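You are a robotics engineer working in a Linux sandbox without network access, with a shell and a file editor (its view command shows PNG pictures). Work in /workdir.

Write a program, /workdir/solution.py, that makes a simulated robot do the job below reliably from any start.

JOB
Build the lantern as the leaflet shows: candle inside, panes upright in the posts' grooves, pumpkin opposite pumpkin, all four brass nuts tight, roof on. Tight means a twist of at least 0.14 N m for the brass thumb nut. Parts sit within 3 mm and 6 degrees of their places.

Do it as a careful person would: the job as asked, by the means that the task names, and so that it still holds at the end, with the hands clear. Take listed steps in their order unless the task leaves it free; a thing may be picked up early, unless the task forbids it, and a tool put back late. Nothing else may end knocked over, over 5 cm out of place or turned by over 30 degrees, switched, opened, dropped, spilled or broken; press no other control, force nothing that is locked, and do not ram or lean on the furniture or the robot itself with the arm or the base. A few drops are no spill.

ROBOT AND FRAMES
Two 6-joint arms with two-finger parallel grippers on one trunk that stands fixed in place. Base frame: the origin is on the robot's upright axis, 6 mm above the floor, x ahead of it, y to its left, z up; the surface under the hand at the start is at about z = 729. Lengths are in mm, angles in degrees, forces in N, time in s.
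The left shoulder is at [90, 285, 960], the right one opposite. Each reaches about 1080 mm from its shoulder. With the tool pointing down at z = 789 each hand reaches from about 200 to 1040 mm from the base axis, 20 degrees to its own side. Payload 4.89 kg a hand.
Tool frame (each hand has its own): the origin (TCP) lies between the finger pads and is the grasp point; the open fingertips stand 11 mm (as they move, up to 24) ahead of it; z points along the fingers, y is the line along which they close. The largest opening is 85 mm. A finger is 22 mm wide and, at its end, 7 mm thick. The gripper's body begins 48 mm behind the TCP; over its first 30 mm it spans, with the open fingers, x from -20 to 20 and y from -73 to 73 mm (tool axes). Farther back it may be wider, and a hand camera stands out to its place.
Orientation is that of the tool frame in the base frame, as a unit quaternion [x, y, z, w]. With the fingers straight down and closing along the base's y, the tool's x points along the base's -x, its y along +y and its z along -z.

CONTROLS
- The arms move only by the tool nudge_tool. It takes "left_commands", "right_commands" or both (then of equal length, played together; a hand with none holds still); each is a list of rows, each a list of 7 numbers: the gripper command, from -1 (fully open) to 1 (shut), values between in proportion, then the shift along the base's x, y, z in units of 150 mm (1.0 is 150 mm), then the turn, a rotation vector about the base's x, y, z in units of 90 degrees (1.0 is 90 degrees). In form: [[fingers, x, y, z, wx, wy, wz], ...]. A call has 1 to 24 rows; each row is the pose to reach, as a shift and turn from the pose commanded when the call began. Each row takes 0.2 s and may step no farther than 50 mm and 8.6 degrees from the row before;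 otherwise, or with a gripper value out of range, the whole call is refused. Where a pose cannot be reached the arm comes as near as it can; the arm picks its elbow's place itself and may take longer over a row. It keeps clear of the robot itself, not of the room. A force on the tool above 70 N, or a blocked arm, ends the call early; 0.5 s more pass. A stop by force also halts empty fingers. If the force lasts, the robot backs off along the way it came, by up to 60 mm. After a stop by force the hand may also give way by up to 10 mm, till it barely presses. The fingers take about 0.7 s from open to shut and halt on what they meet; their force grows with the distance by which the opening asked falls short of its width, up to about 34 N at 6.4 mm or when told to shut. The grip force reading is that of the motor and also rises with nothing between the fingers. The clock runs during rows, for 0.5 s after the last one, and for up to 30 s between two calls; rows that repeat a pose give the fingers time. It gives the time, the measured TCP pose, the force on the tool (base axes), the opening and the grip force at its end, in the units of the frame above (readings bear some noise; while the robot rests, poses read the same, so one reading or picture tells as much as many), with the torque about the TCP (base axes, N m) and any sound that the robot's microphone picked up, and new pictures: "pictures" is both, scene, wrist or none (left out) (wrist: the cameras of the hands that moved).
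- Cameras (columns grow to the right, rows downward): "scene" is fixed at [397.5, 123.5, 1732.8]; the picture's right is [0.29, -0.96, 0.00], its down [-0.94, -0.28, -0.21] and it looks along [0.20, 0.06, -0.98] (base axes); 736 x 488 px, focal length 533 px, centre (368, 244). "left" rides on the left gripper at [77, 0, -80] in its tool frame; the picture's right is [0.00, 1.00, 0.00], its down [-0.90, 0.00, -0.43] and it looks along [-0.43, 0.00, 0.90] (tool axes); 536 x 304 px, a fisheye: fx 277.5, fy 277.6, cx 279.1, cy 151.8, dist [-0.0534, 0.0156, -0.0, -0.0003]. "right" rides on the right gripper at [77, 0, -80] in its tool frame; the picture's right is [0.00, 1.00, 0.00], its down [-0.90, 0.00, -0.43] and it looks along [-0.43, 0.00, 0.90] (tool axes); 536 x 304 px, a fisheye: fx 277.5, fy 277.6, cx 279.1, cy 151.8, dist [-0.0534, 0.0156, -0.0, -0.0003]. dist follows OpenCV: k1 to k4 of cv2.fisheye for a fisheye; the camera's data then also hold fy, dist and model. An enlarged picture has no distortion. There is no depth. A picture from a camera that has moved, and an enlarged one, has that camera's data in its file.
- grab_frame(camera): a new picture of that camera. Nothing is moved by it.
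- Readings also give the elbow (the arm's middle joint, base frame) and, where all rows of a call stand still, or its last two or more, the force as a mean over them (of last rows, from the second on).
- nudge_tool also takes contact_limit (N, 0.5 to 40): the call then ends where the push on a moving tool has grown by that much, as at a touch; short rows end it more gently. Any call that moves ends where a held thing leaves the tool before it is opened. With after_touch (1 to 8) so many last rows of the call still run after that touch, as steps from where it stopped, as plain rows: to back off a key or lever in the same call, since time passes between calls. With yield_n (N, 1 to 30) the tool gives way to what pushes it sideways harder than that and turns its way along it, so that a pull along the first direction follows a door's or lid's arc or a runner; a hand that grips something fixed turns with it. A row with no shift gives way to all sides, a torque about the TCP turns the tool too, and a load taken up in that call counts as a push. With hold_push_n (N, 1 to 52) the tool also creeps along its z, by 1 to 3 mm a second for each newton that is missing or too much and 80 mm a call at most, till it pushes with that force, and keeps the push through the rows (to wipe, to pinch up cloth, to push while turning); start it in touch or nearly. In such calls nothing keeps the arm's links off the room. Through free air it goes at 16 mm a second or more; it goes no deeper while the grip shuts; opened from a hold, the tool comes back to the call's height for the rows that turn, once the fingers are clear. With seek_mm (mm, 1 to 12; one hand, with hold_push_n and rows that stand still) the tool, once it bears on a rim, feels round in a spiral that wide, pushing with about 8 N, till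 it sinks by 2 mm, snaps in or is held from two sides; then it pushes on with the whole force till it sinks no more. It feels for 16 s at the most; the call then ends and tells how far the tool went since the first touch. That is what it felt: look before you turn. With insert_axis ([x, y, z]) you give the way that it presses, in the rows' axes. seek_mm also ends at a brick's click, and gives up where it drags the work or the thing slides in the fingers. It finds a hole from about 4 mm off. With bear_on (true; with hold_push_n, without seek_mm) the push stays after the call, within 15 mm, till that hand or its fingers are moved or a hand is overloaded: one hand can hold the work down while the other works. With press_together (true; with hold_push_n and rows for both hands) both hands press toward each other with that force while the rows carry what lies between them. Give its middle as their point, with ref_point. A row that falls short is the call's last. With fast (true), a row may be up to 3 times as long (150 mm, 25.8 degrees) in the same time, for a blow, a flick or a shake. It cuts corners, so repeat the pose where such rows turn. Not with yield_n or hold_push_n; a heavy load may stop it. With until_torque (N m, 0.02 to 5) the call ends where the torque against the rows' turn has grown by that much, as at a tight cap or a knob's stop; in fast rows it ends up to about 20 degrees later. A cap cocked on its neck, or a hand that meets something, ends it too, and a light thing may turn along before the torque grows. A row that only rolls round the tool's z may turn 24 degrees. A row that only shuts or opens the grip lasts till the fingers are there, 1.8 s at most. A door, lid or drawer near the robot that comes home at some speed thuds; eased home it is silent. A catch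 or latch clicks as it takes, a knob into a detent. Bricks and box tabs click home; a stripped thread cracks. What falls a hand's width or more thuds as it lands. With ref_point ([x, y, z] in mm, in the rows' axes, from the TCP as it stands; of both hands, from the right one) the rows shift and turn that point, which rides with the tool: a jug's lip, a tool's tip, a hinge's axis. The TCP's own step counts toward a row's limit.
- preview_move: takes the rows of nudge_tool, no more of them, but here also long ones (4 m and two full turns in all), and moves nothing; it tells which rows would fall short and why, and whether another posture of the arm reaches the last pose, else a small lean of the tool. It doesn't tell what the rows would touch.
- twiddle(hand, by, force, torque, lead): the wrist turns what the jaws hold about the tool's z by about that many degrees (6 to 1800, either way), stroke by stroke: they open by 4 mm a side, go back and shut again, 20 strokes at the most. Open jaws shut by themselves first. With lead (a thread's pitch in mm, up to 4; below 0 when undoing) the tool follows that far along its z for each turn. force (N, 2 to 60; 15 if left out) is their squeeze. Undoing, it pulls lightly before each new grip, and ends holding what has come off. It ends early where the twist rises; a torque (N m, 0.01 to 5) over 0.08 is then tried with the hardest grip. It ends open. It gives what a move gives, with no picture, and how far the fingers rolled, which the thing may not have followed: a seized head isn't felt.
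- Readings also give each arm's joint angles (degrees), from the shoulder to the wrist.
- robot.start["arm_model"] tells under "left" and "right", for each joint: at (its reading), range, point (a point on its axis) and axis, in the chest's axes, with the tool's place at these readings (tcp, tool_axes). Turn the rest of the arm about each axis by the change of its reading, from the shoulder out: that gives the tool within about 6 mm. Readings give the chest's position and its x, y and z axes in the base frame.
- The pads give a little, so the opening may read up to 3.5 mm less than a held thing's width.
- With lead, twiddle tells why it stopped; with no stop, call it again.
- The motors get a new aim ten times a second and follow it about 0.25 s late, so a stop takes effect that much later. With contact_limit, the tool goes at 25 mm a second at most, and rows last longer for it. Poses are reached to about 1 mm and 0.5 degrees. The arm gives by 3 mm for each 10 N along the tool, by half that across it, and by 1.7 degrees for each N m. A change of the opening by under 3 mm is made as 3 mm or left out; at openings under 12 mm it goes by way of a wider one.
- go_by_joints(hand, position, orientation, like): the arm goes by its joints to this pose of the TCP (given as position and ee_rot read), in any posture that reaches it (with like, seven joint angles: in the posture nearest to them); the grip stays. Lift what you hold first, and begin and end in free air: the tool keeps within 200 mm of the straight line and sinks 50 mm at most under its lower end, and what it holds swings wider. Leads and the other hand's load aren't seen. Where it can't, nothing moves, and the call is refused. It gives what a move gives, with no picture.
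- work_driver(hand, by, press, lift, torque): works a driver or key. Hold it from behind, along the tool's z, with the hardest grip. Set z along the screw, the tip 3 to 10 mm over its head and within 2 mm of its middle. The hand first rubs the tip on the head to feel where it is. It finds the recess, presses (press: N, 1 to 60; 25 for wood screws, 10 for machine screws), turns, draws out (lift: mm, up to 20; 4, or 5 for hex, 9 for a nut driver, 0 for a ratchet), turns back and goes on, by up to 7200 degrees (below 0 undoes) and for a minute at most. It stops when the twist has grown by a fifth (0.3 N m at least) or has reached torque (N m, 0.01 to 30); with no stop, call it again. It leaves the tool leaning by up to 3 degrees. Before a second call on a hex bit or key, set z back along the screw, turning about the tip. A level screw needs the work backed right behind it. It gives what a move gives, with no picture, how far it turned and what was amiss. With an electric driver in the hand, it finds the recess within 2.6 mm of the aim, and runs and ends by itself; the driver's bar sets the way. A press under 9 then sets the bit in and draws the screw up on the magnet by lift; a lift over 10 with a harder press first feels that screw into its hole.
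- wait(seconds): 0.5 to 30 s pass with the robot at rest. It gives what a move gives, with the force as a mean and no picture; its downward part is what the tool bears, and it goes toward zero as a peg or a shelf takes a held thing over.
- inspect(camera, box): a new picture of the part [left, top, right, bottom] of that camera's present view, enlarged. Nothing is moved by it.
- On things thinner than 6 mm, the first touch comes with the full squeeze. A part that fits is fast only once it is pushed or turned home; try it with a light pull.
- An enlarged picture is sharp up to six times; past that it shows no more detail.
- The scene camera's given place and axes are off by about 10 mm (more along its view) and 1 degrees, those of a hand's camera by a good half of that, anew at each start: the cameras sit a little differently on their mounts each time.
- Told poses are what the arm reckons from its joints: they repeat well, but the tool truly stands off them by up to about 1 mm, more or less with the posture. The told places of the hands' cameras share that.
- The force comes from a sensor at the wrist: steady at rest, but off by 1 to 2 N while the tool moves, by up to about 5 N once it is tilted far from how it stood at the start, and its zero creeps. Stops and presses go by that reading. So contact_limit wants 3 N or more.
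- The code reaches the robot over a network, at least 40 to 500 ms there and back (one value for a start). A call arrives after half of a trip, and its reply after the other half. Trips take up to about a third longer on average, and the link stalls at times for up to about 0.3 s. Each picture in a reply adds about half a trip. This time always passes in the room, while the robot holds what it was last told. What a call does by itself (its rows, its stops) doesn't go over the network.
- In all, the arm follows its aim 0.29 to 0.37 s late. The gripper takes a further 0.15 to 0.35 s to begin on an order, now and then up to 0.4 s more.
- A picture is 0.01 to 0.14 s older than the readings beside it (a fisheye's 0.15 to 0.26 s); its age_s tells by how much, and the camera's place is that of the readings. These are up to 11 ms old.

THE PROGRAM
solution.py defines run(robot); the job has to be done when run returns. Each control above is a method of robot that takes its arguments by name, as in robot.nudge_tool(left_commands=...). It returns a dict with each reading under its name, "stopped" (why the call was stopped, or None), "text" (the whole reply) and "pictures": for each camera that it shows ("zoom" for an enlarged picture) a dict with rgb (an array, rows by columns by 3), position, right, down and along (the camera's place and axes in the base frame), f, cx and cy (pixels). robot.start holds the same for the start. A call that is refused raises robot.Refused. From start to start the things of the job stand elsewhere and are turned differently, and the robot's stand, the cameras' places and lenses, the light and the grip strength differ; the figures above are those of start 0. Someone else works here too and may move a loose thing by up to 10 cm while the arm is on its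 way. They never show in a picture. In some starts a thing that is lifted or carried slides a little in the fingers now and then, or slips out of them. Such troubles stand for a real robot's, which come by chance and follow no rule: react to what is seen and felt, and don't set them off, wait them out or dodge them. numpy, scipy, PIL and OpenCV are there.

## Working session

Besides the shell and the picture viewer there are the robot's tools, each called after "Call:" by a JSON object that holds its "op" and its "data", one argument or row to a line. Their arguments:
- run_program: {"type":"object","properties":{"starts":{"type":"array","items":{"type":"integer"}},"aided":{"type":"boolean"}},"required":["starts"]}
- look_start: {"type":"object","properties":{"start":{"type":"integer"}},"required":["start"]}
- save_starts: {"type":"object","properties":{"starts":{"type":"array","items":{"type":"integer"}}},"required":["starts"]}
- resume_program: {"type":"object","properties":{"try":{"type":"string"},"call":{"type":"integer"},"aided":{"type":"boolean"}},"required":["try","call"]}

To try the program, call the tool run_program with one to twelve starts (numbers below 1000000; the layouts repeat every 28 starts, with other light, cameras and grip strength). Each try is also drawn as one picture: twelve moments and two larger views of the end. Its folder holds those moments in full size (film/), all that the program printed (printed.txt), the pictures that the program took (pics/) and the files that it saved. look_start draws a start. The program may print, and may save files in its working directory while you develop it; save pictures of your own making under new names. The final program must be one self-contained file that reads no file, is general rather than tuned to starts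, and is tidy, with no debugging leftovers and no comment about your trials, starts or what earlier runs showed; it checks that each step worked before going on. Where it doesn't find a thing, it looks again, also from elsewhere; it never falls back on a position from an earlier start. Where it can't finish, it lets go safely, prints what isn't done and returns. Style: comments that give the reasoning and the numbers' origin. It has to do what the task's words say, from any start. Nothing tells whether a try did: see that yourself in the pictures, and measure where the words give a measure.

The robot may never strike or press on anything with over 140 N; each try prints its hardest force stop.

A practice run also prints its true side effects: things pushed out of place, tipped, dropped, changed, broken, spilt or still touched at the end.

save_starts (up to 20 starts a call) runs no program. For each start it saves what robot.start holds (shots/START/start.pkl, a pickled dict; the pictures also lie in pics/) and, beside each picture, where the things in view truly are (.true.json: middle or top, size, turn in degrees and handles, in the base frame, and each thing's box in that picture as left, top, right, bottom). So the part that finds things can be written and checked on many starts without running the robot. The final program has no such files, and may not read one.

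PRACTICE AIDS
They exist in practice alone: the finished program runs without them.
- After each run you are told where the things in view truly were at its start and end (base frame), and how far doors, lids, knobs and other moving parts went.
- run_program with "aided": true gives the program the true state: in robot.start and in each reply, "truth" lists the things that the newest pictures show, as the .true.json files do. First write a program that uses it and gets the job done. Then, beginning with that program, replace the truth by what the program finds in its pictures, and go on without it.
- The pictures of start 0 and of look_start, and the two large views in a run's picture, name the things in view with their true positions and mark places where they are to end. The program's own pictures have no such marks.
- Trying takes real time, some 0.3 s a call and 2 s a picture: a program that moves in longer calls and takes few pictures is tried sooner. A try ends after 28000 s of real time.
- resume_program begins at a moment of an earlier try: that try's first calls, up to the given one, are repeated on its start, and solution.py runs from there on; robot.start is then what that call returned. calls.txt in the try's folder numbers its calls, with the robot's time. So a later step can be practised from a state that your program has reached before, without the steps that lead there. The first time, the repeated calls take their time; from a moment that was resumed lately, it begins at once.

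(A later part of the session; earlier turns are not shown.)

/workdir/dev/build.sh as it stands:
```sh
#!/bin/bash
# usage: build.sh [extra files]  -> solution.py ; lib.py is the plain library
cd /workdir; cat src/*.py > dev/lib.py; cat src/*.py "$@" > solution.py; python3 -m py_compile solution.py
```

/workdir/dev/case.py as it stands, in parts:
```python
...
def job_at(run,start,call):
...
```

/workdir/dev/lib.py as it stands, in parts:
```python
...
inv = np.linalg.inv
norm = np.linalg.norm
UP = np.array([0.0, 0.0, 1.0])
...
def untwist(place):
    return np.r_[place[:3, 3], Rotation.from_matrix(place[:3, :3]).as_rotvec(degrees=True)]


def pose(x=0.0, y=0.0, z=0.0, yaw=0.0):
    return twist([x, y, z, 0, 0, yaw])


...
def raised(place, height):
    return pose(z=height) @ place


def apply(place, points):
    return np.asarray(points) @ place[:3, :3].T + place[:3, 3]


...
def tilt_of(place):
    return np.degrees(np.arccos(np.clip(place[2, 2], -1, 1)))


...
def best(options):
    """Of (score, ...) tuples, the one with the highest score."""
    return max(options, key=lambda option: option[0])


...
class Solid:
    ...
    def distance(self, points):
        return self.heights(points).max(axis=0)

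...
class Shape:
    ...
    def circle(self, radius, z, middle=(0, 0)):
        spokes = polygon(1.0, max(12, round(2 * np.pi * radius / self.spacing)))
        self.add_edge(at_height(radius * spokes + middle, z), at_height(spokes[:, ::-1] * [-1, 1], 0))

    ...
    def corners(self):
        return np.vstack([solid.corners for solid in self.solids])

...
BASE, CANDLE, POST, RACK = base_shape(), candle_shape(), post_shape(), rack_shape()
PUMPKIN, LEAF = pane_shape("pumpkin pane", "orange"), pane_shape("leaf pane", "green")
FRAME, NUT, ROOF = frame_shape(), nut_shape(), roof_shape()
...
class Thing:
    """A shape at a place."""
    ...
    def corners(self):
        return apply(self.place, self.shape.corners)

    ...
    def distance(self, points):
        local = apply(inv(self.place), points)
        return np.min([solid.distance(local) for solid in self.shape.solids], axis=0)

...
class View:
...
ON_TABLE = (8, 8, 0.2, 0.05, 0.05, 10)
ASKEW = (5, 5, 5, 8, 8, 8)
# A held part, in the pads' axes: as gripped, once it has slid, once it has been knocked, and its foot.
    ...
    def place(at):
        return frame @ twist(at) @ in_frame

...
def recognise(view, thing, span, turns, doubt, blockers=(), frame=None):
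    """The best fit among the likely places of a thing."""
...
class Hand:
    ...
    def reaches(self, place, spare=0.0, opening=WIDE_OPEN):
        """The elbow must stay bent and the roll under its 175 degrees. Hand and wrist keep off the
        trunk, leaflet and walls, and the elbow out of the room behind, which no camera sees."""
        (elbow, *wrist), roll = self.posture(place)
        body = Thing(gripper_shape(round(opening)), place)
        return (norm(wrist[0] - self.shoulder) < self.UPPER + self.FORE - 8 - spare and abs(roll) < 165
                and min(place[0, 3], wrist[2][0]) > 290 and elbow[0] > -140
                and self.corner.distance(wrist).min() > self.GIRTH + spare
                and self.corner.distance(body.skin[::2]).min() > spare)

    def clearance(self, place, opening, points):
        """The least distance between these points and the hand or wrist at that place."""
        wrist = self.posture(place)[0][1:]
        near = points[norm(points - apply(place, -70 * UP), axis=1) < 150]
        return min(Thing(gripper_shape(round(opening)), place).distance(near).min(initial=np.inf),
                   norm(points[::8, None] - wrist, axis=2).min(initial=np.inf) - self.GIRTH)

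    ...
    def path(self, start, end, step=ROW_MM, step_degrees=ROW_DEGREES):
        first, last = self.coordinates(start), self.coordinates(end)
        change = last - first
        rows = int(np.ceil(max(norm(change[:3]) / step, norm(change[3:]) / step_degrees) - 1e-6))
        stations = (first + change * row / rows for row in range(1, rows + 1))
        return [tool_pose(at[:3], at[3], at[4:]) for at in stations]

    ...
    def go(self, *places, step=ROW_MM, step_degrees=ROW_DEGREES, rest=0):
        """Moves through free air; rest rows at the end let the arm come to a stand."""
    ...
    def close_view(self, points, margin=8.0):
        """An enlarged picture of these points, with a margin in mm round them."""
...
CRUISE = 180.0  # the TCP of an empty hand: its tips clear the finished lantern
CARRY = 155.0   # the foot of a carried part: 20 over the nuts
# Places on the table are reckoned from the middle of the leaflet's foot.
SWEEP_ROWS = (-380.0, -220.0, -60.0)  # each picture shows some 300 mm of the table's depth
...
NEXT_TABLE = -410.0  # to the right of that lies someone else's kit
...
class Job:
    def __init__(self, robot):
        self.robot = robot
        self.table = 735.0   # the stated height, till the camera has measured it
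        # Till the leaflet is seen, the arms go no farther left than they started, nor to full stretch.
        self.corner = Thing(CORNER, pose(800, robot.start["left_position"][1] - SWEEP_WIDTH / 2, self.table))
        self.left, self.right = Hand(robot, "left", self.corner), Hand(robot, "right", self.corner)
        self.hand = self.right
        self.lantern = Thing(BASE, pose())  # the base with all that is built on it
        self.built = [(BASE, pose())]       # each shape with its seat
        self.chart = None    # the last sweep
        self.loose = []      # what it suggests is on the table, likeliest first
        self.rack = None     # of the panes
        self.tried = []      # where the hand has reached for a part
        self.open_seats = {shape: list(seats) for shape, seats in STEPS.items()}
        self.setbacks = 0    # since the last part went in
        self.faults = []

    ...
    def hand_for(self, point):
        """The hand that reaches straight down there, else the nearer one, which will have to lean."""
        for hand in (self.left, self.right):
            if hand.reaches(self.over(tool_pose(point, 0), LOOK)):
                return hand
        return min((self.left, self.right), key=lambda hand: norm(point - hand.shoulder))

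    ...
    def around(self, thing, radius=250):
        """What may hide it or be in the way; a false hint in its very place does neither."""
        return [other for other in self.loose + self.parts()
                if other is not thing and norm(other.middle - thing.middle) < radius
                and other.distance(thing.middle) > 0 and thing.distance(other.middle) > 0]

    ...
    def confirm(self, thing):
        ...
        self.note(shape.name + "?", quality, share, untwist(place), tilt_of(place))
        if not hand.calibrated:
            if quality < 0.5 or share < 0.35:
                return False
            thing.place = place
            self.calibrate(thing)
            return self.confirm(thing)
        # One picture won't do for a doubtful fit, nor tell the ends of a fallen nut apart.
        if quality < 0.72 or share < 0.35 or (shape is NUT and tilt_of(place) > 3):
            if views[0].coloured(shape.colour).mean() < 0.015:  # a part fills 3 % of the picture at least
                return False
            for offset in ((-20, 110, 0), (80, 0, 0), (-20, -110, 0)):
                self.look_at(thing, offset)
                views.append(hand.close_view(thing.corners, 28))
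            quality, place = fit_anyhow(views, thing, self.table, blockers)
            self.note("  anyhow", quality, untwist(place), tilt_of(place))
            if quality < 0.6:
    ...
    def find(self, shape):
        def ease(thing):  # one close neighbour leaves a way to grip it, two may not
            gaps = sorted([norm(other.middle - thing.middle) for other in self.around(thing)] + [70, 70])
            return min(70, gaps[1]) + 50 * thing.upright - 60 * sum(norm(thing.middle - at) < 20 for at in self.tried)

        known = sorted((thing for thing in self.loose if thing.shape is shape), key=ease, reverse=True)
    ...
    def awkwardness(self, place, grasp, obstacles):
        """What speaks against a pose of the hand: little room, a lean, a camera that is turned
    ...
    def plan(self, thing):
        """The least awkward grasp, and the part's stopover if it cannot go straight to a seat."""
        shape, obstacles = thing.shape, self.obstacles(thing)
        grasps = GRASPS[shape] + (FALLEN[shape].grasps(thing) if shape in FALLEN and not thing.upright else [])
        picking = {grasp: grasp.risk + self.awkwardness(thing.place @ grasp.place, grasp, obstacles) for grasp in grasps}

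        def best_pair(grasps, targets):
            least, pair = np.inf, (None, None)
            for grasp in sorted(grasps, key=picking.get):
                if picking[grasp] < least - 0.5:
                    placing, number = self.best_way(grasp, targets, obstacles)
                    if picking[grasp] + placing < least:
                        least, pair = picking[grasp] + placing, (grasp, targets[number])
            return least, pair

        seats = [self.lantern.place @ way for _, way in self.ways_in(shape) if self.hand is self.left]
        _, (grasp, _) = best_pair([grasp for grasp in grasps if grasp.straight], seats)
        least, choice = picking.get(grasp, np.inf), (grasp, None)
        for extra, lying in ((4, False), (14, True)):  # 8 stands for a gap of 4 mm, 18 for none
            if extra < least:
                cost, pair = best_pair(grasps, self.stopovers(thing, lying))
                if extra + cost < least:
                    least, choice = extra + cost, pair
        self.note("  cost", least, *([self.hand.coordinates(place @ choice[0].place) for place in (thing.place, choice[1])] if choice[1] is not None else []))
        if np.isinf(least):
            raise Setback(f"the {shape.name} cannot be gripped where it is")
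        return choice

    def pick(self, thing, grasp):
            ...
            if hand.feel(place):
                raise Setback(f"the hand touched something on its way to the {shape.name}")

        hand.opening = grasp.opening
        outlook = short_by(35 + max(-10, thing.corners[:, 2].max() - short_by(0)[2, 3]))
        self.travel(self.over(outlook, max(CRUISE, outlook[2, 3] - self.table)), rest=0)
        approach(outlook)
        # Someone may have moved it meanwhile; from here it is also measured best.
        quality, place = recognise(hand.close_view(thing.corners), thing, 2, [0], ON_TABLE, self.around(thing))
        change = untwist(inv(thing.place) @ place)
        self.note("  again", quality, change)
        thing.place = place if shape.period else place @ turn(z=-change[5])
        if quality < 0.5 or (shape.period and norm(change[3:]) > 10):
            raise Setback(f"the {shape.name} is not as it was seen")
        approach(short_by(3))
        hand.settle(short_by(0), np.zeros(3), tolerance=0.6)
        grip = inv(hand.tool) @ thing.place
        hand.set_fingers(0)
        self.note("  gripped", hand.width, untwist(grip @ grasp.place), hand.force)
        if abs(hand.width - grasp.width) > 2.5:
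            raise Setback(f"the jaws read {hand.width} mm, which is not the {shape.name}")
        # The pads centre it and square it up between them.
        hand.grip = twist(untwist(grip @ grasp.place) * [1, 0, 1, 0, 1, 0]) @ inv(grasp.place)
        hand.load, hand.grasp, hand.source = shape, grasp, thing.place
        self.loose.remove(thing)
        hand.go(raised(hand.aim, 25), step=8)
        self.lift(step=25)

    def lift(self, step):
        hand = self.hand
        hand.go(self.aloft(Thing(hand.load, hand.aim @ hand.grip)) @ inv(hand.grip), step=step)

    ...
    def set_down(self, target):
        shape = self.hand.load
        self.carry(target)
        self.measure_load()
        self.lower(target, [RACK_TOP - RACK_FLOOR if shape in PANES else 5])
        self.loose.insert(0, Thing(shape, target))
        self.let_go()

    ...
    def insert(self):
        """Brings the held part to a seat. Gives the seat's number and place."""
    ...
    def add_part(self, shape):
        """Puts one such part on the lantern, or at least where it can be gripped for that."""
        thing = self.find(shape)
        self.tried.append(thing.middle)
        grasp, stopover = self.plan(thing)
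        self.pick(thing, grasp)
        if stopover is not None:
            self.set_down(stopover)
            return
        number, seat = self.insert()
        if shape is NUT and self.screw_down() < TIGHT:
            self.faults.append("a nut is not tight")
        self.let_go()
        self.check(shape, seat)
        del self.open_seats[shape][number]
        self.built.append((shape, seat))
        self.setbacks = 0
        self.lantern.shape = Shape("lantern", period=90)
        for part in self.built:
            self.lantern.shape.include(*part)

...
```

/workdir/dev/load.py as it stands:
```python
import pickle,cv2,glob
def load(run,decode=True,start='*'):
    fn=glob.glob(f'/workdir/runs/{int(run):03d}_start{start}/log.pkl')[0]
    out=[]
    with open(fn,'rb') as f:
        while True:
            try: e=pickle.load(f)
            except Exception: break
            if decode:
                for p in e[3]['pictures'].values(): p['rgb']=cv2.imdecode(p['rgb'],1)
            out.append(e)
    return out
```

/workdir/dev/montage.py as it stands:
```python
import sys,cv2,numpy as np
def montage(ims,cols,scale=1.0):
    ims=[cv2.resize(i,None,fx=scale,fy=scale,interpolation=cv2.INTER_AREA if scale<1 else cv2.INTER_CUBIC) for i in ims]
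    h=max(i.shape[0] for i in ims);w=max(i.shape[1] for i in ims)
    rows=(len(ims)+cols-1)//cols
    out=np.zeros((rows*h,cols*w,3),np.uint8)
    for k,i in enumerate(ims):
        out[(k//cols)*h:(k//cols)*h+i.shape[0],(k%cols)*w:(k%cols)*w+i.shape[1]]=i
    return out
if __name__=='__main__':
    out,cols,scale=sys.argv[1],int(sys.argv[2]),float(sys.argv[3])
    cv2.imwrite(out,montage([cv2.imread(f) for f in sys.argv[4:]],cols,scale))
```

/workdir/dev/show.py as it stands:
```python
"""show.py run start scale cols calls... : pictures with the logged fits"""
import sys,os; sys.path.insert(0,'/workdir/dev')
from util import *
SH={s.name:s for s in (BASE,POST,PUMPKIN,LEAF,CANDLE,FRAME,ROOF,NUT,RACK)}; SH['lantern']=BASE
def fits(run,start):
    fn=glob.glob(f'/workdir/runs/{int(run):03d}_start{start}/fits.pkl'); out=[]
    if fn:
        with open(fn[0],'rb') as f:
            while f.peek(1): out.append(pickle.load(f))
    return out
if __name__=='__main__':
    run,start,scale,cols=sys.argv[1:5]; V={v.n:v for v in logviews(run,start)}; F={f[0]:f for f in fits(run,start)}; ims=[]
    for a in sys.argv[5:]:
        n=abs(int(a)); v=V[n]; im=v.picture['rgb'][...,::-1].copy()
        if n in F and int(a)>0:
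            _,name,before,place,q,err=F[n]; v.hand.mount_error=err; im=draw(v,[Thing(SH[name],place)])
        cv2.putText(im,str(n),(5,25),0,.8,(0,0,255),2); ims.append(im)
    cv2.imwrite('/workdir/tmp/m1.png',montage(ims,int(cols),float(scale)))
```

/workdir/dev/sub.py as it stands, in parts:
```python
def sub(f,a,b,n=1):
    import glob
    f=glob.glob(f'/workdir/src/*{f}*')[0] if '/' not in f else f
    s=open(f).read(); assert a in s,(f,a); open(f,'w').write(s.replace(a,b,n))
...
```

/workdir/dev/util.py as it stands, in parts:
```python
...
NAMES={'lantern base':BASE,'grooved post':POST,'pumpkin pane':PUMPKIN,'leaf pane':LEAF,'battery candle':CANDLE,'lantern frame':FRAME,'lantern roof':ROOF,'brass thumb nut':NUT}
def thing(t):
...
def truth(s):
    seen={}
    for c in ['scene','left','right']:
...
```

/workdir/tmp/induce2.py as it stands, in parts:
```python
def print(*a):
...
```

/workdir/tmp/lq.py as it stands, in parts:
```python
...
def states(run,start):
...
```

```bash
cd /workdir; ls runs | tail -30; cat tmp/slips.py; cat dev/case.py; cat dev/sub.py; df -h . | tail -1
```

```text
022_start18
022_start19
022_start20
022_start21
022_start22
022_start23
022_start24
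022_start25
023_start29
023_start37
023_start40
023_start52
024_start56
024_start57
024_start58
024_start59
024_start60
024_start61
024_start62
024_start63
024_start64
024_start65
024_start66
024_start67
025_start68
025_start69
025_start70
025_start71
025_start72
025_start73
import sys,re; sys.path.insert(0,'dev')
from util import *
for d in sorted(sum((glob.glob(f'runs/{int(r):03d}_start*') for r in sys.argv[1:]),[])):
    run,s=re.findall(r'\d+',d)
    try: L=load(int(run),False,s)
    except Exception as e: continue
    for n,name,kw,r,_ in L:
        if 'left the tool' in (r.get('stopped') or ''):
            h='right' if 'right_commands' in kw else 'left'; p=np.array(r[h+'_position']); k=n-1
            while h+'_width' not in L[k][3]: k-=1
            g=k
            while g>0 and not(h+'_commands' in L[g][2] and L[g][2][h+'_commands'][0][0]<.99): g-=1
            src=np.array(L[g][3][h+'_position'])
            print(run,s,n,'w',L[k][3][h+'_width'],'from source',round(norm((p-src)[:2])),'up',round(p[2]-src[2]),'c' if 'contact_limit' in kw else '')
"""offline access to a job's state at a checkpoint"""
import sys; sys.path.insert(0,'/workdir/dev'); sys.path.insert(0,'/workdir/tmp')
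from util import *
from lq import states
from show import SH
def job_at(run,start,call):
    S=states(run,start); st=S[max(k for k in S if k<=call)]
    s0=pickle.load(open(f'/workdir/runs/{run:03d}_start{start}/log.pkl','rb'))[3]
    for p in s0['pictures'].values(): p['rgb']=cv2.imdecode(p['rgb'],1)
    job=Job(Fake(s0)); job.note=lambda *a:None
    job.table=st['table']; job.corner.place=st['corner']; job.loose=[Thing(SH[n],p) for n,p in st['loose']]; job.built=[(SH[n],p) for n,p in st['built']]
    job.lantern=Thing(Shape('lantern',period=90),st['lantern'])
    job.built=[(BASE,pose())]+[b for b in job.built if b[0] is not BASE]
    for part in job.built: job.lantern.shape.include(*part)
    job.open_seats={SH[n]:v for n,v in st['seats'].items()}; job.hand=getattr(job,st['hand'])
    for side,d in st['hands'].items(): getattr(job,side).__dict__.update(d)
    V=st['views'] if isinstance(st['views'],list) else S[st['views']]['views']
    V=[View(dict(p,rgb=cv2.imdecode(p['rgb'],1)),getattr(job,side)) for p,side in V]
    for v in V: v.opening=85; v.load=None
    job.chart=TableMap(V,job.table); job.rack=next((t for t in job.loose if t.shape is RACK),None)
    return job
def views_of(job,run,start,calls):
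    out={}; calls=set(calls); w={'left':85,'right':85}
    with open(f'/workdir/runs/{run:03d}_start{start}/log.pkl','rb') as f:
        while f.peek(1) and len(out)<len(calls):
            n,name,kw,r,_=pickle.load(f)
            if 'left_width' in r: w={s:r[s+'_width'] for s in w}
            if n in calls:
                p=list(r['pictures'].values())[0]; v=View(dict(p,rgb=cv2.imdecode(p['rgb'],1)),getattr(job,kw['camera'])); v.opening=round(w[kw['camera']]); v.load=None; v.n=n
                t=r.get('truth') or []; v.truth=t['things'] if isinstance(t,dict) else t; out[n]=v
    return [out[n] for n in sorted(out)]
def sub(f,a,b,n=1):
    import glob
    f=glob.glob(f'/workdir/src/*{f}*')[0] if '/' not in f else f
    s=open(f).read(); assert a in s,(f,a); open(f,'w').write(s.replace(a,b,n))
def between(f,a,b,new):
    import glob
    f=glob.glob(f'/workdir/src/*{f}*')[0] if '/' not in f else f
    s=open(f).read(); i=s.index(a); j=s.index(b,i+1) if b else len(s); open(f,'w').write(s[:i]+new+s[j:])
/dev/vda        252G   13G   70G  15% /
```

View /workdir/start0/pics/000_scene.png

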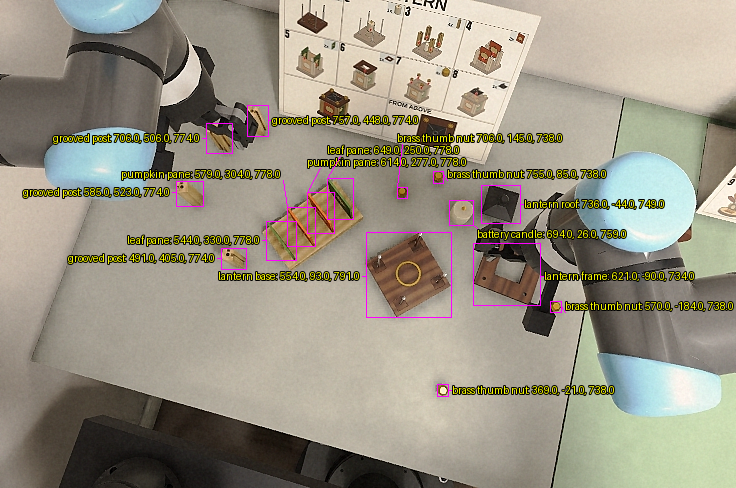

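```bash
cd /workdir && cat dev/util.py; cat dev/tr.py; grep -h '!!' runs/024_start*/notes.txt | sort | uniq -c | sort -rn | head -20; ls runs/024_start56; cat runs/024_start56/printed.txt | head
```

```text
import sys,json,pickle,glob; sys.path.insert(0,'/workdir/dev')
from load import load
from montage import montage
import lib
from lib import *
np.set_printoptions(precision=2,suppress=True,linewidth=190)
NAMES={'lantern base':BASE,'grooved post':POST,'pumpkin pane':PUMPKIN,'leaf pane':LEAF,'battery candle':CANDLE,'lantern frame':FRAME,'lantern roof':ROOF,'brass thumb nut':NUT}
def thing(t):
    s=NAMES[t['name']]; return Thing(s,pose(*t['centre'][:2],t['foot_top_z'][0],t['yaw']+22.5*(s is NUT)))
def truth(s):
    seen={}
    for c in ['scene','left','right']:
        for t in json.load(open(f'/workdir/shots/{s%28}/pics/000_{c}.true.json'))['things']: seen[(t['name'],tuple(t['centre']))]=t
    T=[thing(t) for t in seen.values()]
    P=[t for t in T if t.shape in PANES]
    T.append(Thing(RACK,pose(*(np.mean([p.place[:3,3] for p in P],0)-[0,0,6]),yaw_of(P[0].place))))
    return T
class Fake:
    def __init__(s,start): s.start=start
def logviews(run,start,tags=None):
    L=load(run,True,start); r=Fake(L[0][3]); H={h:Hand(r,h,None) for h in('left','right')}; out=[]
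    for n,name,kw,rep,tag in L[1:]:
        if 'left_position' in rep:
            for h in H.values(): h.reading=rep
        if name in('inspect','grab_frame') and kw['camera']!='scene':
            v=H[kw['camera']].view(list(rep['pictures'].values())[0]); v.n=n; v.tag=tag
            if tags is None or tag in tags: out.append(v)
    return out
def startviews(s):
    st=pickle.load(open(f'/workdir/shots/{s}/start.pkl','rb'))
    return [View(st['pictures'][h],Hand(Fake(st),h,None)) for h in('left','right')]
def draw(v,things,im=None,col=(255,0,0),blockers=()):
    im=v.picture['rgb'][...,::-1].copy() if im is None else im
    eye=v.camera[:3,3]
    for t in things:
        P=apply(t.place,t.shape.edges(apply(inv(t.place),eye))[0]); ok=~t.hides(P,eye)&~v.gripper.hides(P,eye)
        for b in blockers: ok&=~b.hides(P,eye)
        for u in v.pixels(P[ok]):
            if abs(u).max()<2000: cv2.circle(im,tuple(int(round(a*16)) for a in u),13,col,-1,cv2.LINE_AA,4)
    return im
"""tr.py run start name from to: true places of the things of that name, where they change"""
import sys; sys.path.insert(0,'/workdir/dev')
from load import load
L=load(sys.argv[1],False,sys.argv[2]); seen=set()
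for n,name,kw,r,_ in L[int(sys.argv[4]):int(sys.argv[5])+1]:
    t=r.get('truth') or []; t=t['things'] if isinstance(t,dict) else t
    for x in t:
        k=(x['name'],*map(int,x['centre']),int(x['yaw']),x['tilt'])
        if sys.argv[3] in x['name'] and k not in seen: seen.add(k); print(n,*k)
     24 !! Setback: the left hand did not arrive: the arm fell short.
     18 !! Setback: the nut is not where it was looked for.
      9 !! The lantern is built.
      3 !! Setback: the left hand did not arrive: stopped in row 5 (left hand): the held thing left the tool; the commanded pose is now the measured one.
      2 !! Setback: the nut is not on its seat.
      2 !! Setback: the left hand did not arrive: stopped in row 11 (left hand): the held thing left the tool; the commanded pose is now the measured one.
      1 !! Setback: the post does not go in.
      1 !! Setback: the candle is not as it was seen.
      1 !! Not done: 4 x nut not fitted, 1 x roof not fitted.
      1 !! Not done: 2 x nut not fitted, 1 x roof not fitted.
      1 !! Not done: 1 x nut not fitted, 1 x roof not fitted.
calls.txt
film
film.png
fits.pkl
log.pkl
notes.txt
pics
printed.txt
solution.py
states.pkl
Setback: the nut is not on its seat.
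Setback: the nut is not where it was looked for.
Setback: the nut is not where it was looked for.
Setback: the nut is not where it was looked for.
Setback: the nut is not where it was looked for.
Setback: the nut is not where it was looked for.
Setback: the nut is not where it was looked for.
Setback: the nut is not where it was looked for.
Setback: the nut is not where it was looked for.
Setback: the nut is not where it was looked for.
```

```bash
cd /workdir && cat > tmp/moved.py <<'E'
"""things that stand upright on the table at a place where none stood at the start"""
import sys,re; sys.path.insert(0,'dev')
from util import *
for d in sorted(sum((glob.glob(f'runs/{int(r):03d}_start*') for r in sys.argv[1:]),[])):
    run,s=re.findall(r'\d+',d)
    try: L=load(int(run),False,s)
    except Exception as e: continue
    T0=truth(int(s)); known=[(t.shape,t.place[:2,3]) for t in T0]; base=[t for t in T0 if t.shape is BASE][0]; z=None; lastdrop=-999
    for n,name,kw,r,_ in L:
        if 'left the tool' in (r.get('stopped') or ''): lastdrop=n
        t=r.get('truth') or []; t=t['things'] if isinstance(t,dict) else t
        for x in t:
            if x['name']=='lantern base': z=x['foot_top_z'][0]
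        for x in t:
            if x['name'] not in NAMES or z is None: continue
            sh=NAMES[x['name']]; c=np.array(x['centre'][:2])
            if x['foot_top_z'][0]<z+7:
                dist=min(norm(c-p) for k,p in known if k is sh) if any(k is sh for k,p in known) else -1
                if dist>12 or dist<0:
                    known.append((sh,c)); print(run,s,n,sh.name,c,'moved',round(dist),'tilt',x['tilt'],'drop' if n-lastdrop<80 else '')
E
python3 tmp/moved.py 20 22 23 24
```

```text
020 10 580 nut [589. -89.] moved 102 tilt 0 
020 12 56 candle [461.  50.] moved 70 tilt 1 
020 12 57 candle [477.  60.] moved 19 tilt 0 
020 16 441 nut [799. -98.] moved 57 tilt 0 
020 16 442 nut [811. -93.] moved 13 tilt 0 
020 16 507 nut [488. -73.] moved 85 tilt 0 
020 17 657 roof [ 574. -115.] moved 228 tilt 0 
020 5 328 nut [560.  48.] moved 54 tilt 0 
020 5 395 nut [ 614. -173.] moved 93 tilt 0 
020 6 1091 nut [494.  -2.] moved 113 tilt 0 
020 7 381 post [543. 384.] moved 32 tilt 90 drop
020 7 381 post [562. 337.] moved 51 tilt 86 drop
020 7 382 post [525. 387.] moved 18 tilt 90 drop
020 8 88 candle [535.  43.] moved 280 tilt 0 
020 8 753 nut [ 613. -367.] moved 150 tilt 87 drop
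020 9 484 post [503. 382.] moved 25 tilt 32 drop
020 9 485 post [510. 341.] moved 42 tilt 90 drop
022 18 74 post [668. 640.] moved 58 tilt 90 
022 18 103 nut [ 528. -542.] moved 417 tilt 85 
022 18 104 nut [ 529. -554.] moved 12 tilt 128 
022 18 115 nut [ 601. -240.] moved 126 tilt 145 
022 18 127 roof [702.  26.] moved 27 tilt 0 
022 19 63 post [517. 383.] moved 64 tilt 90 
022 20 63 candle [469.  80.] moved 122 tilt 90 
022 20 64 candle [509.  54.] moved 48 tilt 90 
022 20 75 post [720. 609.] moved 50 tilt 90 
022 20 88 pumpkin pane [575. 397.] moved 21 tilt 68 
022 20 131 nut [111.  14.] moved 349 tilt 73 
022 20 132 nut [154. -90.] moved 113 tilt 178 
022 21 63 candle [666. 273.] moved 53 tilt 0 
022 21 78 post [427. 482.] moved 43 tilt 68 
022 21 91 pumpkin pane [601. 237.] moved 153 tilt 91 
022 21 132 nut [ 679. -234.] moved 99 tilt 0 
022 22 62 post [633. 487.] moved 56 tilt 90 
022 22 88 frame [445.  45.] moved 18 tilt 0 
022 22 101 nut [ 646. -231.] moved 118 tilt 0 
022 22 127 roof [645.  96.] moved 13 tilt 0 
022 23 63 candle [738.  86.] moved 14 tilt 93 
022 23 76 post [549. 544.] moved 71 tilt 90 
022 23 89 pumpkin pane [723. 521.] moved 147 tilt 99 
022 23 101 frame [648.  66.] moved 42 tilt 0 
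022 24 90 roof [621.  98.] moved 21 tilt 0 
022 25 76 post [507. 426.] moved 71 tilt 90 
022 25 101 candle [ 524. -173.] moved 32 tilt 90 
022 25 101 frame [530. -35.] moved 13 tilt 0 
022 25 106 nut [ 720. -108.] moved 68 tilt 0 
022 25 120 nut [598. -90.] moved 60 tilt 85 
023 29 90 candle [ 606. -332.] moved 120 tilt 90 
023 37 89 candle [ 587. -174.] moved 45 tilt 90 
023 37 132 candle [388. 302.] moved 516 tilt 12 
023 40 91 candle [348. -91.] moved 119 tilt 90 
023 40 134 candle [385. 329.] moved 313 tilt 90 
023 40 256 post [405. 523.] moved 128 tilt 0 
023 40 1060 pumpkin pane [486. 537.] moved 223 tilt 103 
023 40 1079 pumpkin pane [486. 489.] moved 48 tilt 90 
023 40 1130 pumpkin pane [385. 321.] moved 196 tilt 0 
023 40 1131 pumpkin pane [385. 365.] moved 44 tilt 90 
023 40 1181 pumpkin pane [465. 522.] moved 26 tilt 0 
023 40 1182 pumpkin pane [465. 475.] moved 25 tilt 90 
023 40 1234 pumpkin pane [366. 321.] moved 19 tilt 0 
023 40 1268 leaf pane [715. 405.] moved 22 tilt 65 
023 40 1339 leaf pane [466. 523.] moved 204 tilt 0 
023 40 1341 leaf pane [420. 523.] moved 46 tilt 90 
023 40 1395 leaf pane [385. 342.] moved 184 tilt 92 
023 40 1413 leaf pane [385. 297.] moved 45 tilt 90 
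023 40 1464 leaf pane [426. 482.] moved 41 tilt 0 
023 40 1478 leaf pane [425. 436.] moved 46 tilt 90 
023 40 1556 leaf pane [365. 223.] moved 77 tilt 180 
023 40 1557 leaf pane [365. 173.] moved 50 tilt 90 
023 40 1611 leaf pane [406. 362.] moved 29 tilt 0 
023 40 1612 leaf pane [406. 318.] moved 30 tilt 90 
023 40 1697 leaf pane [406. 521.] moved 14 tilt 0 
023 40 1838 nut [ 566. -105.] moved 116 tilt 0 
023 40 1854 nut [ 564. -208.] moved 103 tilt 128 
023 40 1916 nut [383. 356.] moved 166 tilt 85 
023 40 1963 base [694. 133.] moved 95 tilt 0 
023 40 1964 base [746. 155.] moved 56 tilt 0 
023 40 1965 base [730. 160.] moved 17 tilt 0 
023 40 2104 nut [545. -97.] moved 22 tilt 90 
023 40 2256 nut [464. 276.] moved 53 tilt 18 
023 40 2326 base [618. 210.] moved 38 tilt 23 
023 40 2327 base [483. 277.] moved 151 tilt 33 
023 40 2329 base [482. 228.] moved 49 tilt 0 drop
023 52 89 candle [823. 271.] moved 16 tilt 0 
023 52 161 post [760. 846.] moved 49 tilt 90 
023 52 204 post [856. 322.] moved 289 tilt 0 
023 52 288 post [656. 760.] moved 122 tilt 0 
023 52 335 post [616. 802.] moved 58 tilt 180 
023 52 349 post [591. 804.] moved 25 tilt 173 
023 52 947 pumpkin pane [747. 612.] moved 12 tilt 3 
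023 52 1126 leaf pane [892. 240.] moved 359 tilt 86 
023 52 1126 pumpkin pane [879. 318.] moved 295 tilt 73 
023 52 1126 leaf pane [895. 361.] moved 121 tilt 106 
023 52 1305 leaf pane [899. 390.] moved 29 tilt 90 
023 52 1312 pumpkin pane [541. 463.] moved 254 tilt 3 
023 52 1313 pumpkin pane [543. 420.] moved 43 tilt 90 
023 52 1364 pumpkin pane [542. 509.] moved 46 tilt 90 
023 52 1415 pumpkin pane [577. 699.] moved 191 tilt 0 
023 52 1416 pumpkin pane [577. 742.] moved 43 tilt 90 
023 52 1463 pumpkin pane [557. 558.] moved 51 tilt 0 
024 56 499 base [668.  81.] moved 115 tilt 0 
024 56 500 base [567. 126.] moved 35 tilt 0 
024 56 500 nut [761.  96.] moved 13 tilt 0 
024 57 394 base [656.  97.] moved 12 tilt 0 
024 57 752 nut [422. -95.] moved 135 tilt 0 
024 59 115 candle [451. 122.] moved 418 tilt 0 
024 59 708 nut [473. 140.] moved 143 tilt 0 
024 61 475 frame [ 483. -117.] moved 12 tilt 0 drop
024 61 569 nut [ 659. -143.] moved 107 tilt 0 
024 61 585 nut [ 658. -125.] moved 18 tilt 0 drop
024 61 776 nut [667. -68.] moved 58 tilt 0 
024 61 825 nut [674. -22.] moved 47 tilt 0 
024 61 1139 nut [ 679. -107.] moved 28 tilt 80 drop
024 61 1246 nut [558. -66.] moved 73 tilt 90 
024 61 1396 nut [730. -87.] moved 55 tilt 102 drop
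024 61 1397 nut [785. -93.] moved 55 tilt 180 drop
024 62 377 nut [455.  12.] moved 154 tilt 0 
024 62 401 base [ 402. -246.] moved 115 tilt 0 
024 62 402 base [ 498. -191.] moved 37 tilt 0 
024 62 560 nut [ 559. -142.] moved 92 tilt 0 
024 62 600 nut [693. -21.] moved 30 tilt 0 
024 62 622 nut [ 619. -118.] moved 65 tilt 0 
024 62 710 nut [639.  -6.] moved 56 tilt 1 
024 62 732 nut [ 591. -100.] moved 33 tilt 0 
024 62 777 nut [674. -22.] moved 19 tilt 0 
024 62 983 nut [575. -82.] moved 24 tilt 85 
024 62 1035 nut [655. -19.] moved 19 tilt 87 drop
024 62 1093 nut [538. -25.] moved 63 tilt 17 drop
024 62 1283 nut [ 664. -203.] moved 96 tilt 84 
024 64 94 candle [529.  81.] moved 314 tilt 0 
024 64 479 nut [ 390. -218.] moved 131 tilt 1 
024 64 648 nut [529.  81.] moved 136 tilt 1 
024 65 510 nut [407.  76.] moved 112 tilt 1 
024 65 614 nut [408.  57.] moved 19 tilt 0 
024 66 81 candle [775.   3.] moved 53 tilt 0 
024 66 252 post [602. 447.] moved 51 tilt 1 drop
024 66 506 nut [ 666. -140.] moved 109 tilt 0 
024 66 665 nut [386. 300.] moved 340 tilt 1 
```

```bash
cd /workdir && python3 tmp/slips.py 13 14 15 16 17 18 19 20 21 22 23 24 25
```

```text
016 1 107 w 19.9 from source 1 up 96 
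016 2 146 w 20.0 from source 142 up 155 
020 7 381 w 20.0 from source 0 up 154 
020 8 753 w 16.7 from source 1 up 154 
020 9 484 w 20.1 from source 0 up 154 
023 40 2329 w 19.5 from source 3 up 112 
024 61 475 w 29.6 from source 0 up 117 
024 61 585 w 19.5 from source 33 up 154 
024 61 1139 w 19.5 from source 1 up 87 c
024 61 1396 w 19.5 from source 64 up 154 
024 62 1035 w 19.7 from source 115 up 6 
024 66 252 w 20.0 from source 180 up 155 
025 71 532 w 20.1 from source 65 up 155 
025 71 1187 w 68.5 from source 183 up 217 
025 72 1183 w 29.6 from source 1 up 107 
```

```bash
cd /workdir && rm -rf tmp/src_025 && cp -r src tmp/src_025 && cat > tmp/e1.py <<'E'
from sub import *
sub('40_','''CARRY = 155.0   # the foot of a carried part: 20 over the nuts
''','''CARRY = 155.0   # the foot of a part that is carried over things: 20 over the nuts
LOW = 45.0      # that of one that is carried between them: 20 over the rack, and a little more
''')
sub('40_','''        self.tried = []      # where the hand has reached for a part
''','''        self.tried = []      # the hand's places for grasps that came to nothing
''')
sub('40_','''            return min(70, gaps[1]) + 50 * thing.upright - 60 * sum(norm(thing.middle - at) < 20 for at in self.tried)
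''','''            failures = sum(thing.distance(apply(place, 15 * UP)) < 10 for place in self.tried)
            return min(70, gaps[1]) + 50 * thing.upright - 60 * failures
''')
sub('40_','''        picking = {grasp: grasp.risk + self.awkwardness(thing.place @ grasp.place, grasp, obstacles) for grasp in grasps}
''','''        picking = {}
        for grasp in grasps:
            place = thing.place @ grasp.place
            failures = sum(abs(untwist(inv(earlier) @ place)).max() < 8 for earlier in self.tried)
            picking[grasp] = grasp.risk + 3 * failures + self.awkwardness(place, grasp, obstacles)
''')
sub('40_','''        self.tried.append(thing.middle)
        grasp, stopover = self.plan(thing)
        self.pick(thing, grasp)
        if stopover is not None:
            self.set_down(stopover)
            return
        number, seat = self.insert()
''','''        grasp, stopover = self.plan(thing)
        self.tried.append(thing.place @ grasp.place)
        self.pick(thing, grasp)
        self.bring_near((self.lantern.place if stopover is None else stopover)[:3, 3])
        if stopover is None:
            self.mount()
        else:
            self.set_down(stopover)
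        self.tried.pop()

    def mount(self):
        shape = self.hand.load
        number, seat = self.insert()
''')
sub('40_','''        quality, place = recognise(hand.close_view(thing.corners), thing, 2, [0], ON_TABLE, self.around(thing))
        change''','''        view = hand.close_view(thing.corners)
        quality, place = recognise(view, thing, 2, [0], ON_TABLE, self.around(thing))
        if quality < 0.5:
            quality, place = recognise(view, thing, 5, [0], LEANING, self.around(thing))
        change''')
sub('25_','''ASKEW = (5''','''LEANING = (8, 8, 0.5, 1.5, 1.5, 10)
ASKEW = (5''')
sub('40_','''        hand.go(raised(hand.aim, 25), step=8)
        self.lift(step=25)

''','''        hand.go(raised(hand.aim, max(25, self.table + LOW - thing.corners[:, 2].min())), step=10)

    def low_leg(self, start, spot, obstacles):
        """How far the hand gets toward that spot with its load, without rising."""
        hand, way = self.hand, 3 * [start]
        for place in hand.path(start, pose(*(spot - apply(start @ hand.grip, hand.load.middle))[:2]) @ start, step=20):
            load = Thing(hand.load, place @ hand.grip)
            if (not all(hand.reaches(raised(place, lift), 5, hand.width) for lift in (0, CARRY))
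                    or min(load.distance(obstacles).min(), self.corner.distance(load.corners).min(),
                           hand.clearance(place, hand.width, obstacles)) < 20):
                break
            way.append(place)
        return way[-3]  # 40 mm short of what hinders it, to leave room for picking it up

    def bring_near(self, goal):
        """Carries a part low as far as there is room, so that it cannot fall far or onto others."""
        hand, obstacles, ways = self.hand, self.obstacles(), []
        grid = itertools.product(np.linspace(SWEEP_ROWS[0], SWEEP_ROWS[-1], 4), np.linspace(NEXT_TABLE, -NEXT_TABLE, 7), [0])
        for spot in (goal, *apply(self.corner.place, list(grid))):
            bend = self.low_leg(hand.aim, spot, obstacles)
            end = self.low_leg(bend, goal, obstacles)
            length = norm((bend - hand.aim)[:2, 3]) + norm((end - bend)[:2, 3])
            ways.append((-LOW * length - CARRY * norm((goal - apply(end @ hand.grip, hand.load.middle))[:2]), bend, end))
        self.note("  low", *[(place - hand.aim)[:2, 3] for place in best(ways)[1:]], (goal - hand.aim[:3, 3])[:2])
        hand.go(*best(ways)[1:], step=20)
        self.lift(step=25)

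''')
sub('40_','''        if quality < 0.72 or share < 0.35 or (shape is NUT and tilt_of(place) > 3):''','''        if quality < 0.72 or share < 0.35 or self.setbacks > 1 or (shape is NUT and tilt_of(place) > 3):''')
sub('30_','''        return (norm(wrist[0] - self.shoulder) < self.UPPER + self.FORE - 8 - spare and abs(roll) < 165''','''        return (230 < norm(wrist[0] - self.shoulder) < self.UPPER + self.FORE - 8 - spare and abs(roll) < 165''')
sub('30_','''The elbow must stay bent and the roll under its 175 degrees. Hand and wrist keep off the
        trunk, leaflet and walls, and the elbow out of the room behind, which no camera sees.''','''The elbow must stay bent, by under 159 degrees, and the roll under its 175. Hand and wrist keep
        off the trunk, leaflet and walls, and the elbow out of the room behind, which no camera sees.''')
E
PYTHONPATH=dev python3 tmp/e1.py && dev/build.sh && cat > tmp/lowtest.py <<'E'
import sys,time; sys.path.insert(0,'dev')
from case import *
from lq import states
ims=[]
for start in map(int,sys.argv[1:]):
    S=states(24,start); im=np.full((480,600,3),255,np.uint8); first=True
    def px(p): return tuple(int(a) for a in (300-(p[1]-job.corner.place[1,3])*.6,(job.corner.place[0,3]+200-p[0])*.6))
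    for call in sorted(S):
        job=job_at(24,start,call)
        if first:
            for t in job.loose+[job.lantern]: cv2.polylines(im,[cv2.convexHull(np.array([px(p) for p in t.corners]))],True,(0,0,0))
            first=False
        shape=next((s for s,v in job.open_seats.items() if v),None)
        c=[t for t in job.loose if t.shape is shape and t.upright]
        if not c or call>800: continue
        th=c[0]; job.hand=hand=job.hand_for(th.middle)
        try: g,so=job.plan(th)
        except Setback: continue
        job.loose.remove(th); hand.load=shape; hand.grip=inv(g.place); hand.reading=dict(hand.reading); hand.reading[hand.side+'_width']=g.width
        hand.aim=raised(th.place@g.place,job.table+LOW-th.corners[:,2].min()); got=[]
        hand.go=lambda *p,**k: got.extend(p); t0=time.time(); goal=(job.lantern.place if so is None else so)[:3,3]
        job.bring_near(goal); P=[th.middle]+[apply(p@hand.grip,shape.middle) for p in got[:2]]
        print(shape.name[:4],round(norm(P[1][:2]-P[0][:2])+norm(P[2]-P[1])),round(norm((P[2]-goal)[:2])),f'{time.time()-t0:.1f}s',end=' | ')
        col={CANDLE:(255,0,255),POST:(255,0,0),PUMPKIN:(0,128,255),LEAF:(0,160,0),FRAME:(0,0,128),NUT:(0,200,200),ROOF:(90,90,90)}[shape]
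        cv2.polylines(im,[np.array([px(p) for p in P])],False,col,1,cv2.LINE_AA); cv2.circle(im,px(P[2]),4,col,-1)
    print(); ims.append(im)
cv2.imwrite('tmp/m1.png',np.vstack([np.hstack(ims[:2]),np.hstack(ims[2:4])]))
E
python3 tmp/lowtest.py 57 58 59 60
```

```text
post 19 286 0.2s | post 216 275 0.2s | post 273 144 0.5s | post 254 130 0.6s | pump 40 138 0.2s | pump 60 131 0.4s | leaf 59 123 0.3s | leaf 79 138 0.6s | fram 17 168 0.3s | nut 0 130 0.9s | nut 39 162 0.5s | nut 293 36 0.7s | nut 155 149 0.7s | nut 157 168 0.7s | 
cand 118 127 0.6s | post 36 324 0.2s | post 280 131 0.3s | post 20 260 0.3s | post 314 139 0.5s | pump 0 160 0.2s | pump 19 148 0.3s | leaf 59 120 0.4s | leaf 57 124 0.5s | fram 60 180 0.4s | nut 56 166 0.5s | nut 0 144 0.3s | nut 57 139 0.6s | nut 216 145 0.8s | roof 0 141 0.5s | 
cand 139 115 0.7s | post 20 292 0.3s | post 19 250 0.2s | post 198 108 0.6s | post 354 117 0.4s | post 250 151 0.5s | pump 20 129 0.3s | pump 19 135 0.3s | leaf 133 97 0.5s | leaf 20 133 0.4s | fram 60 166 0.4s | nut 155 167 0.6s | nut 138 177 0.7s | nut 147 37 0.6s | nut 138 113 0.8s | nut 197 132 0.8s | 
cand 0 130 0.3s | post 0 265 0.2s | post 271 111 0.4s | post 59 122 0.3s | post 158 125 0.4s | pump 196 106 0.3s | pump 156 91 0.4s | leaf 137 107 0.6s | leaf 20 148 0.4s | fram 36 151 0.4s | nut 252 126 0.7s | nut 303 127 0.8s | nut 225 130 0.7s | nut 77 170 0.6s | roof 75 154 0.6s | 
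```

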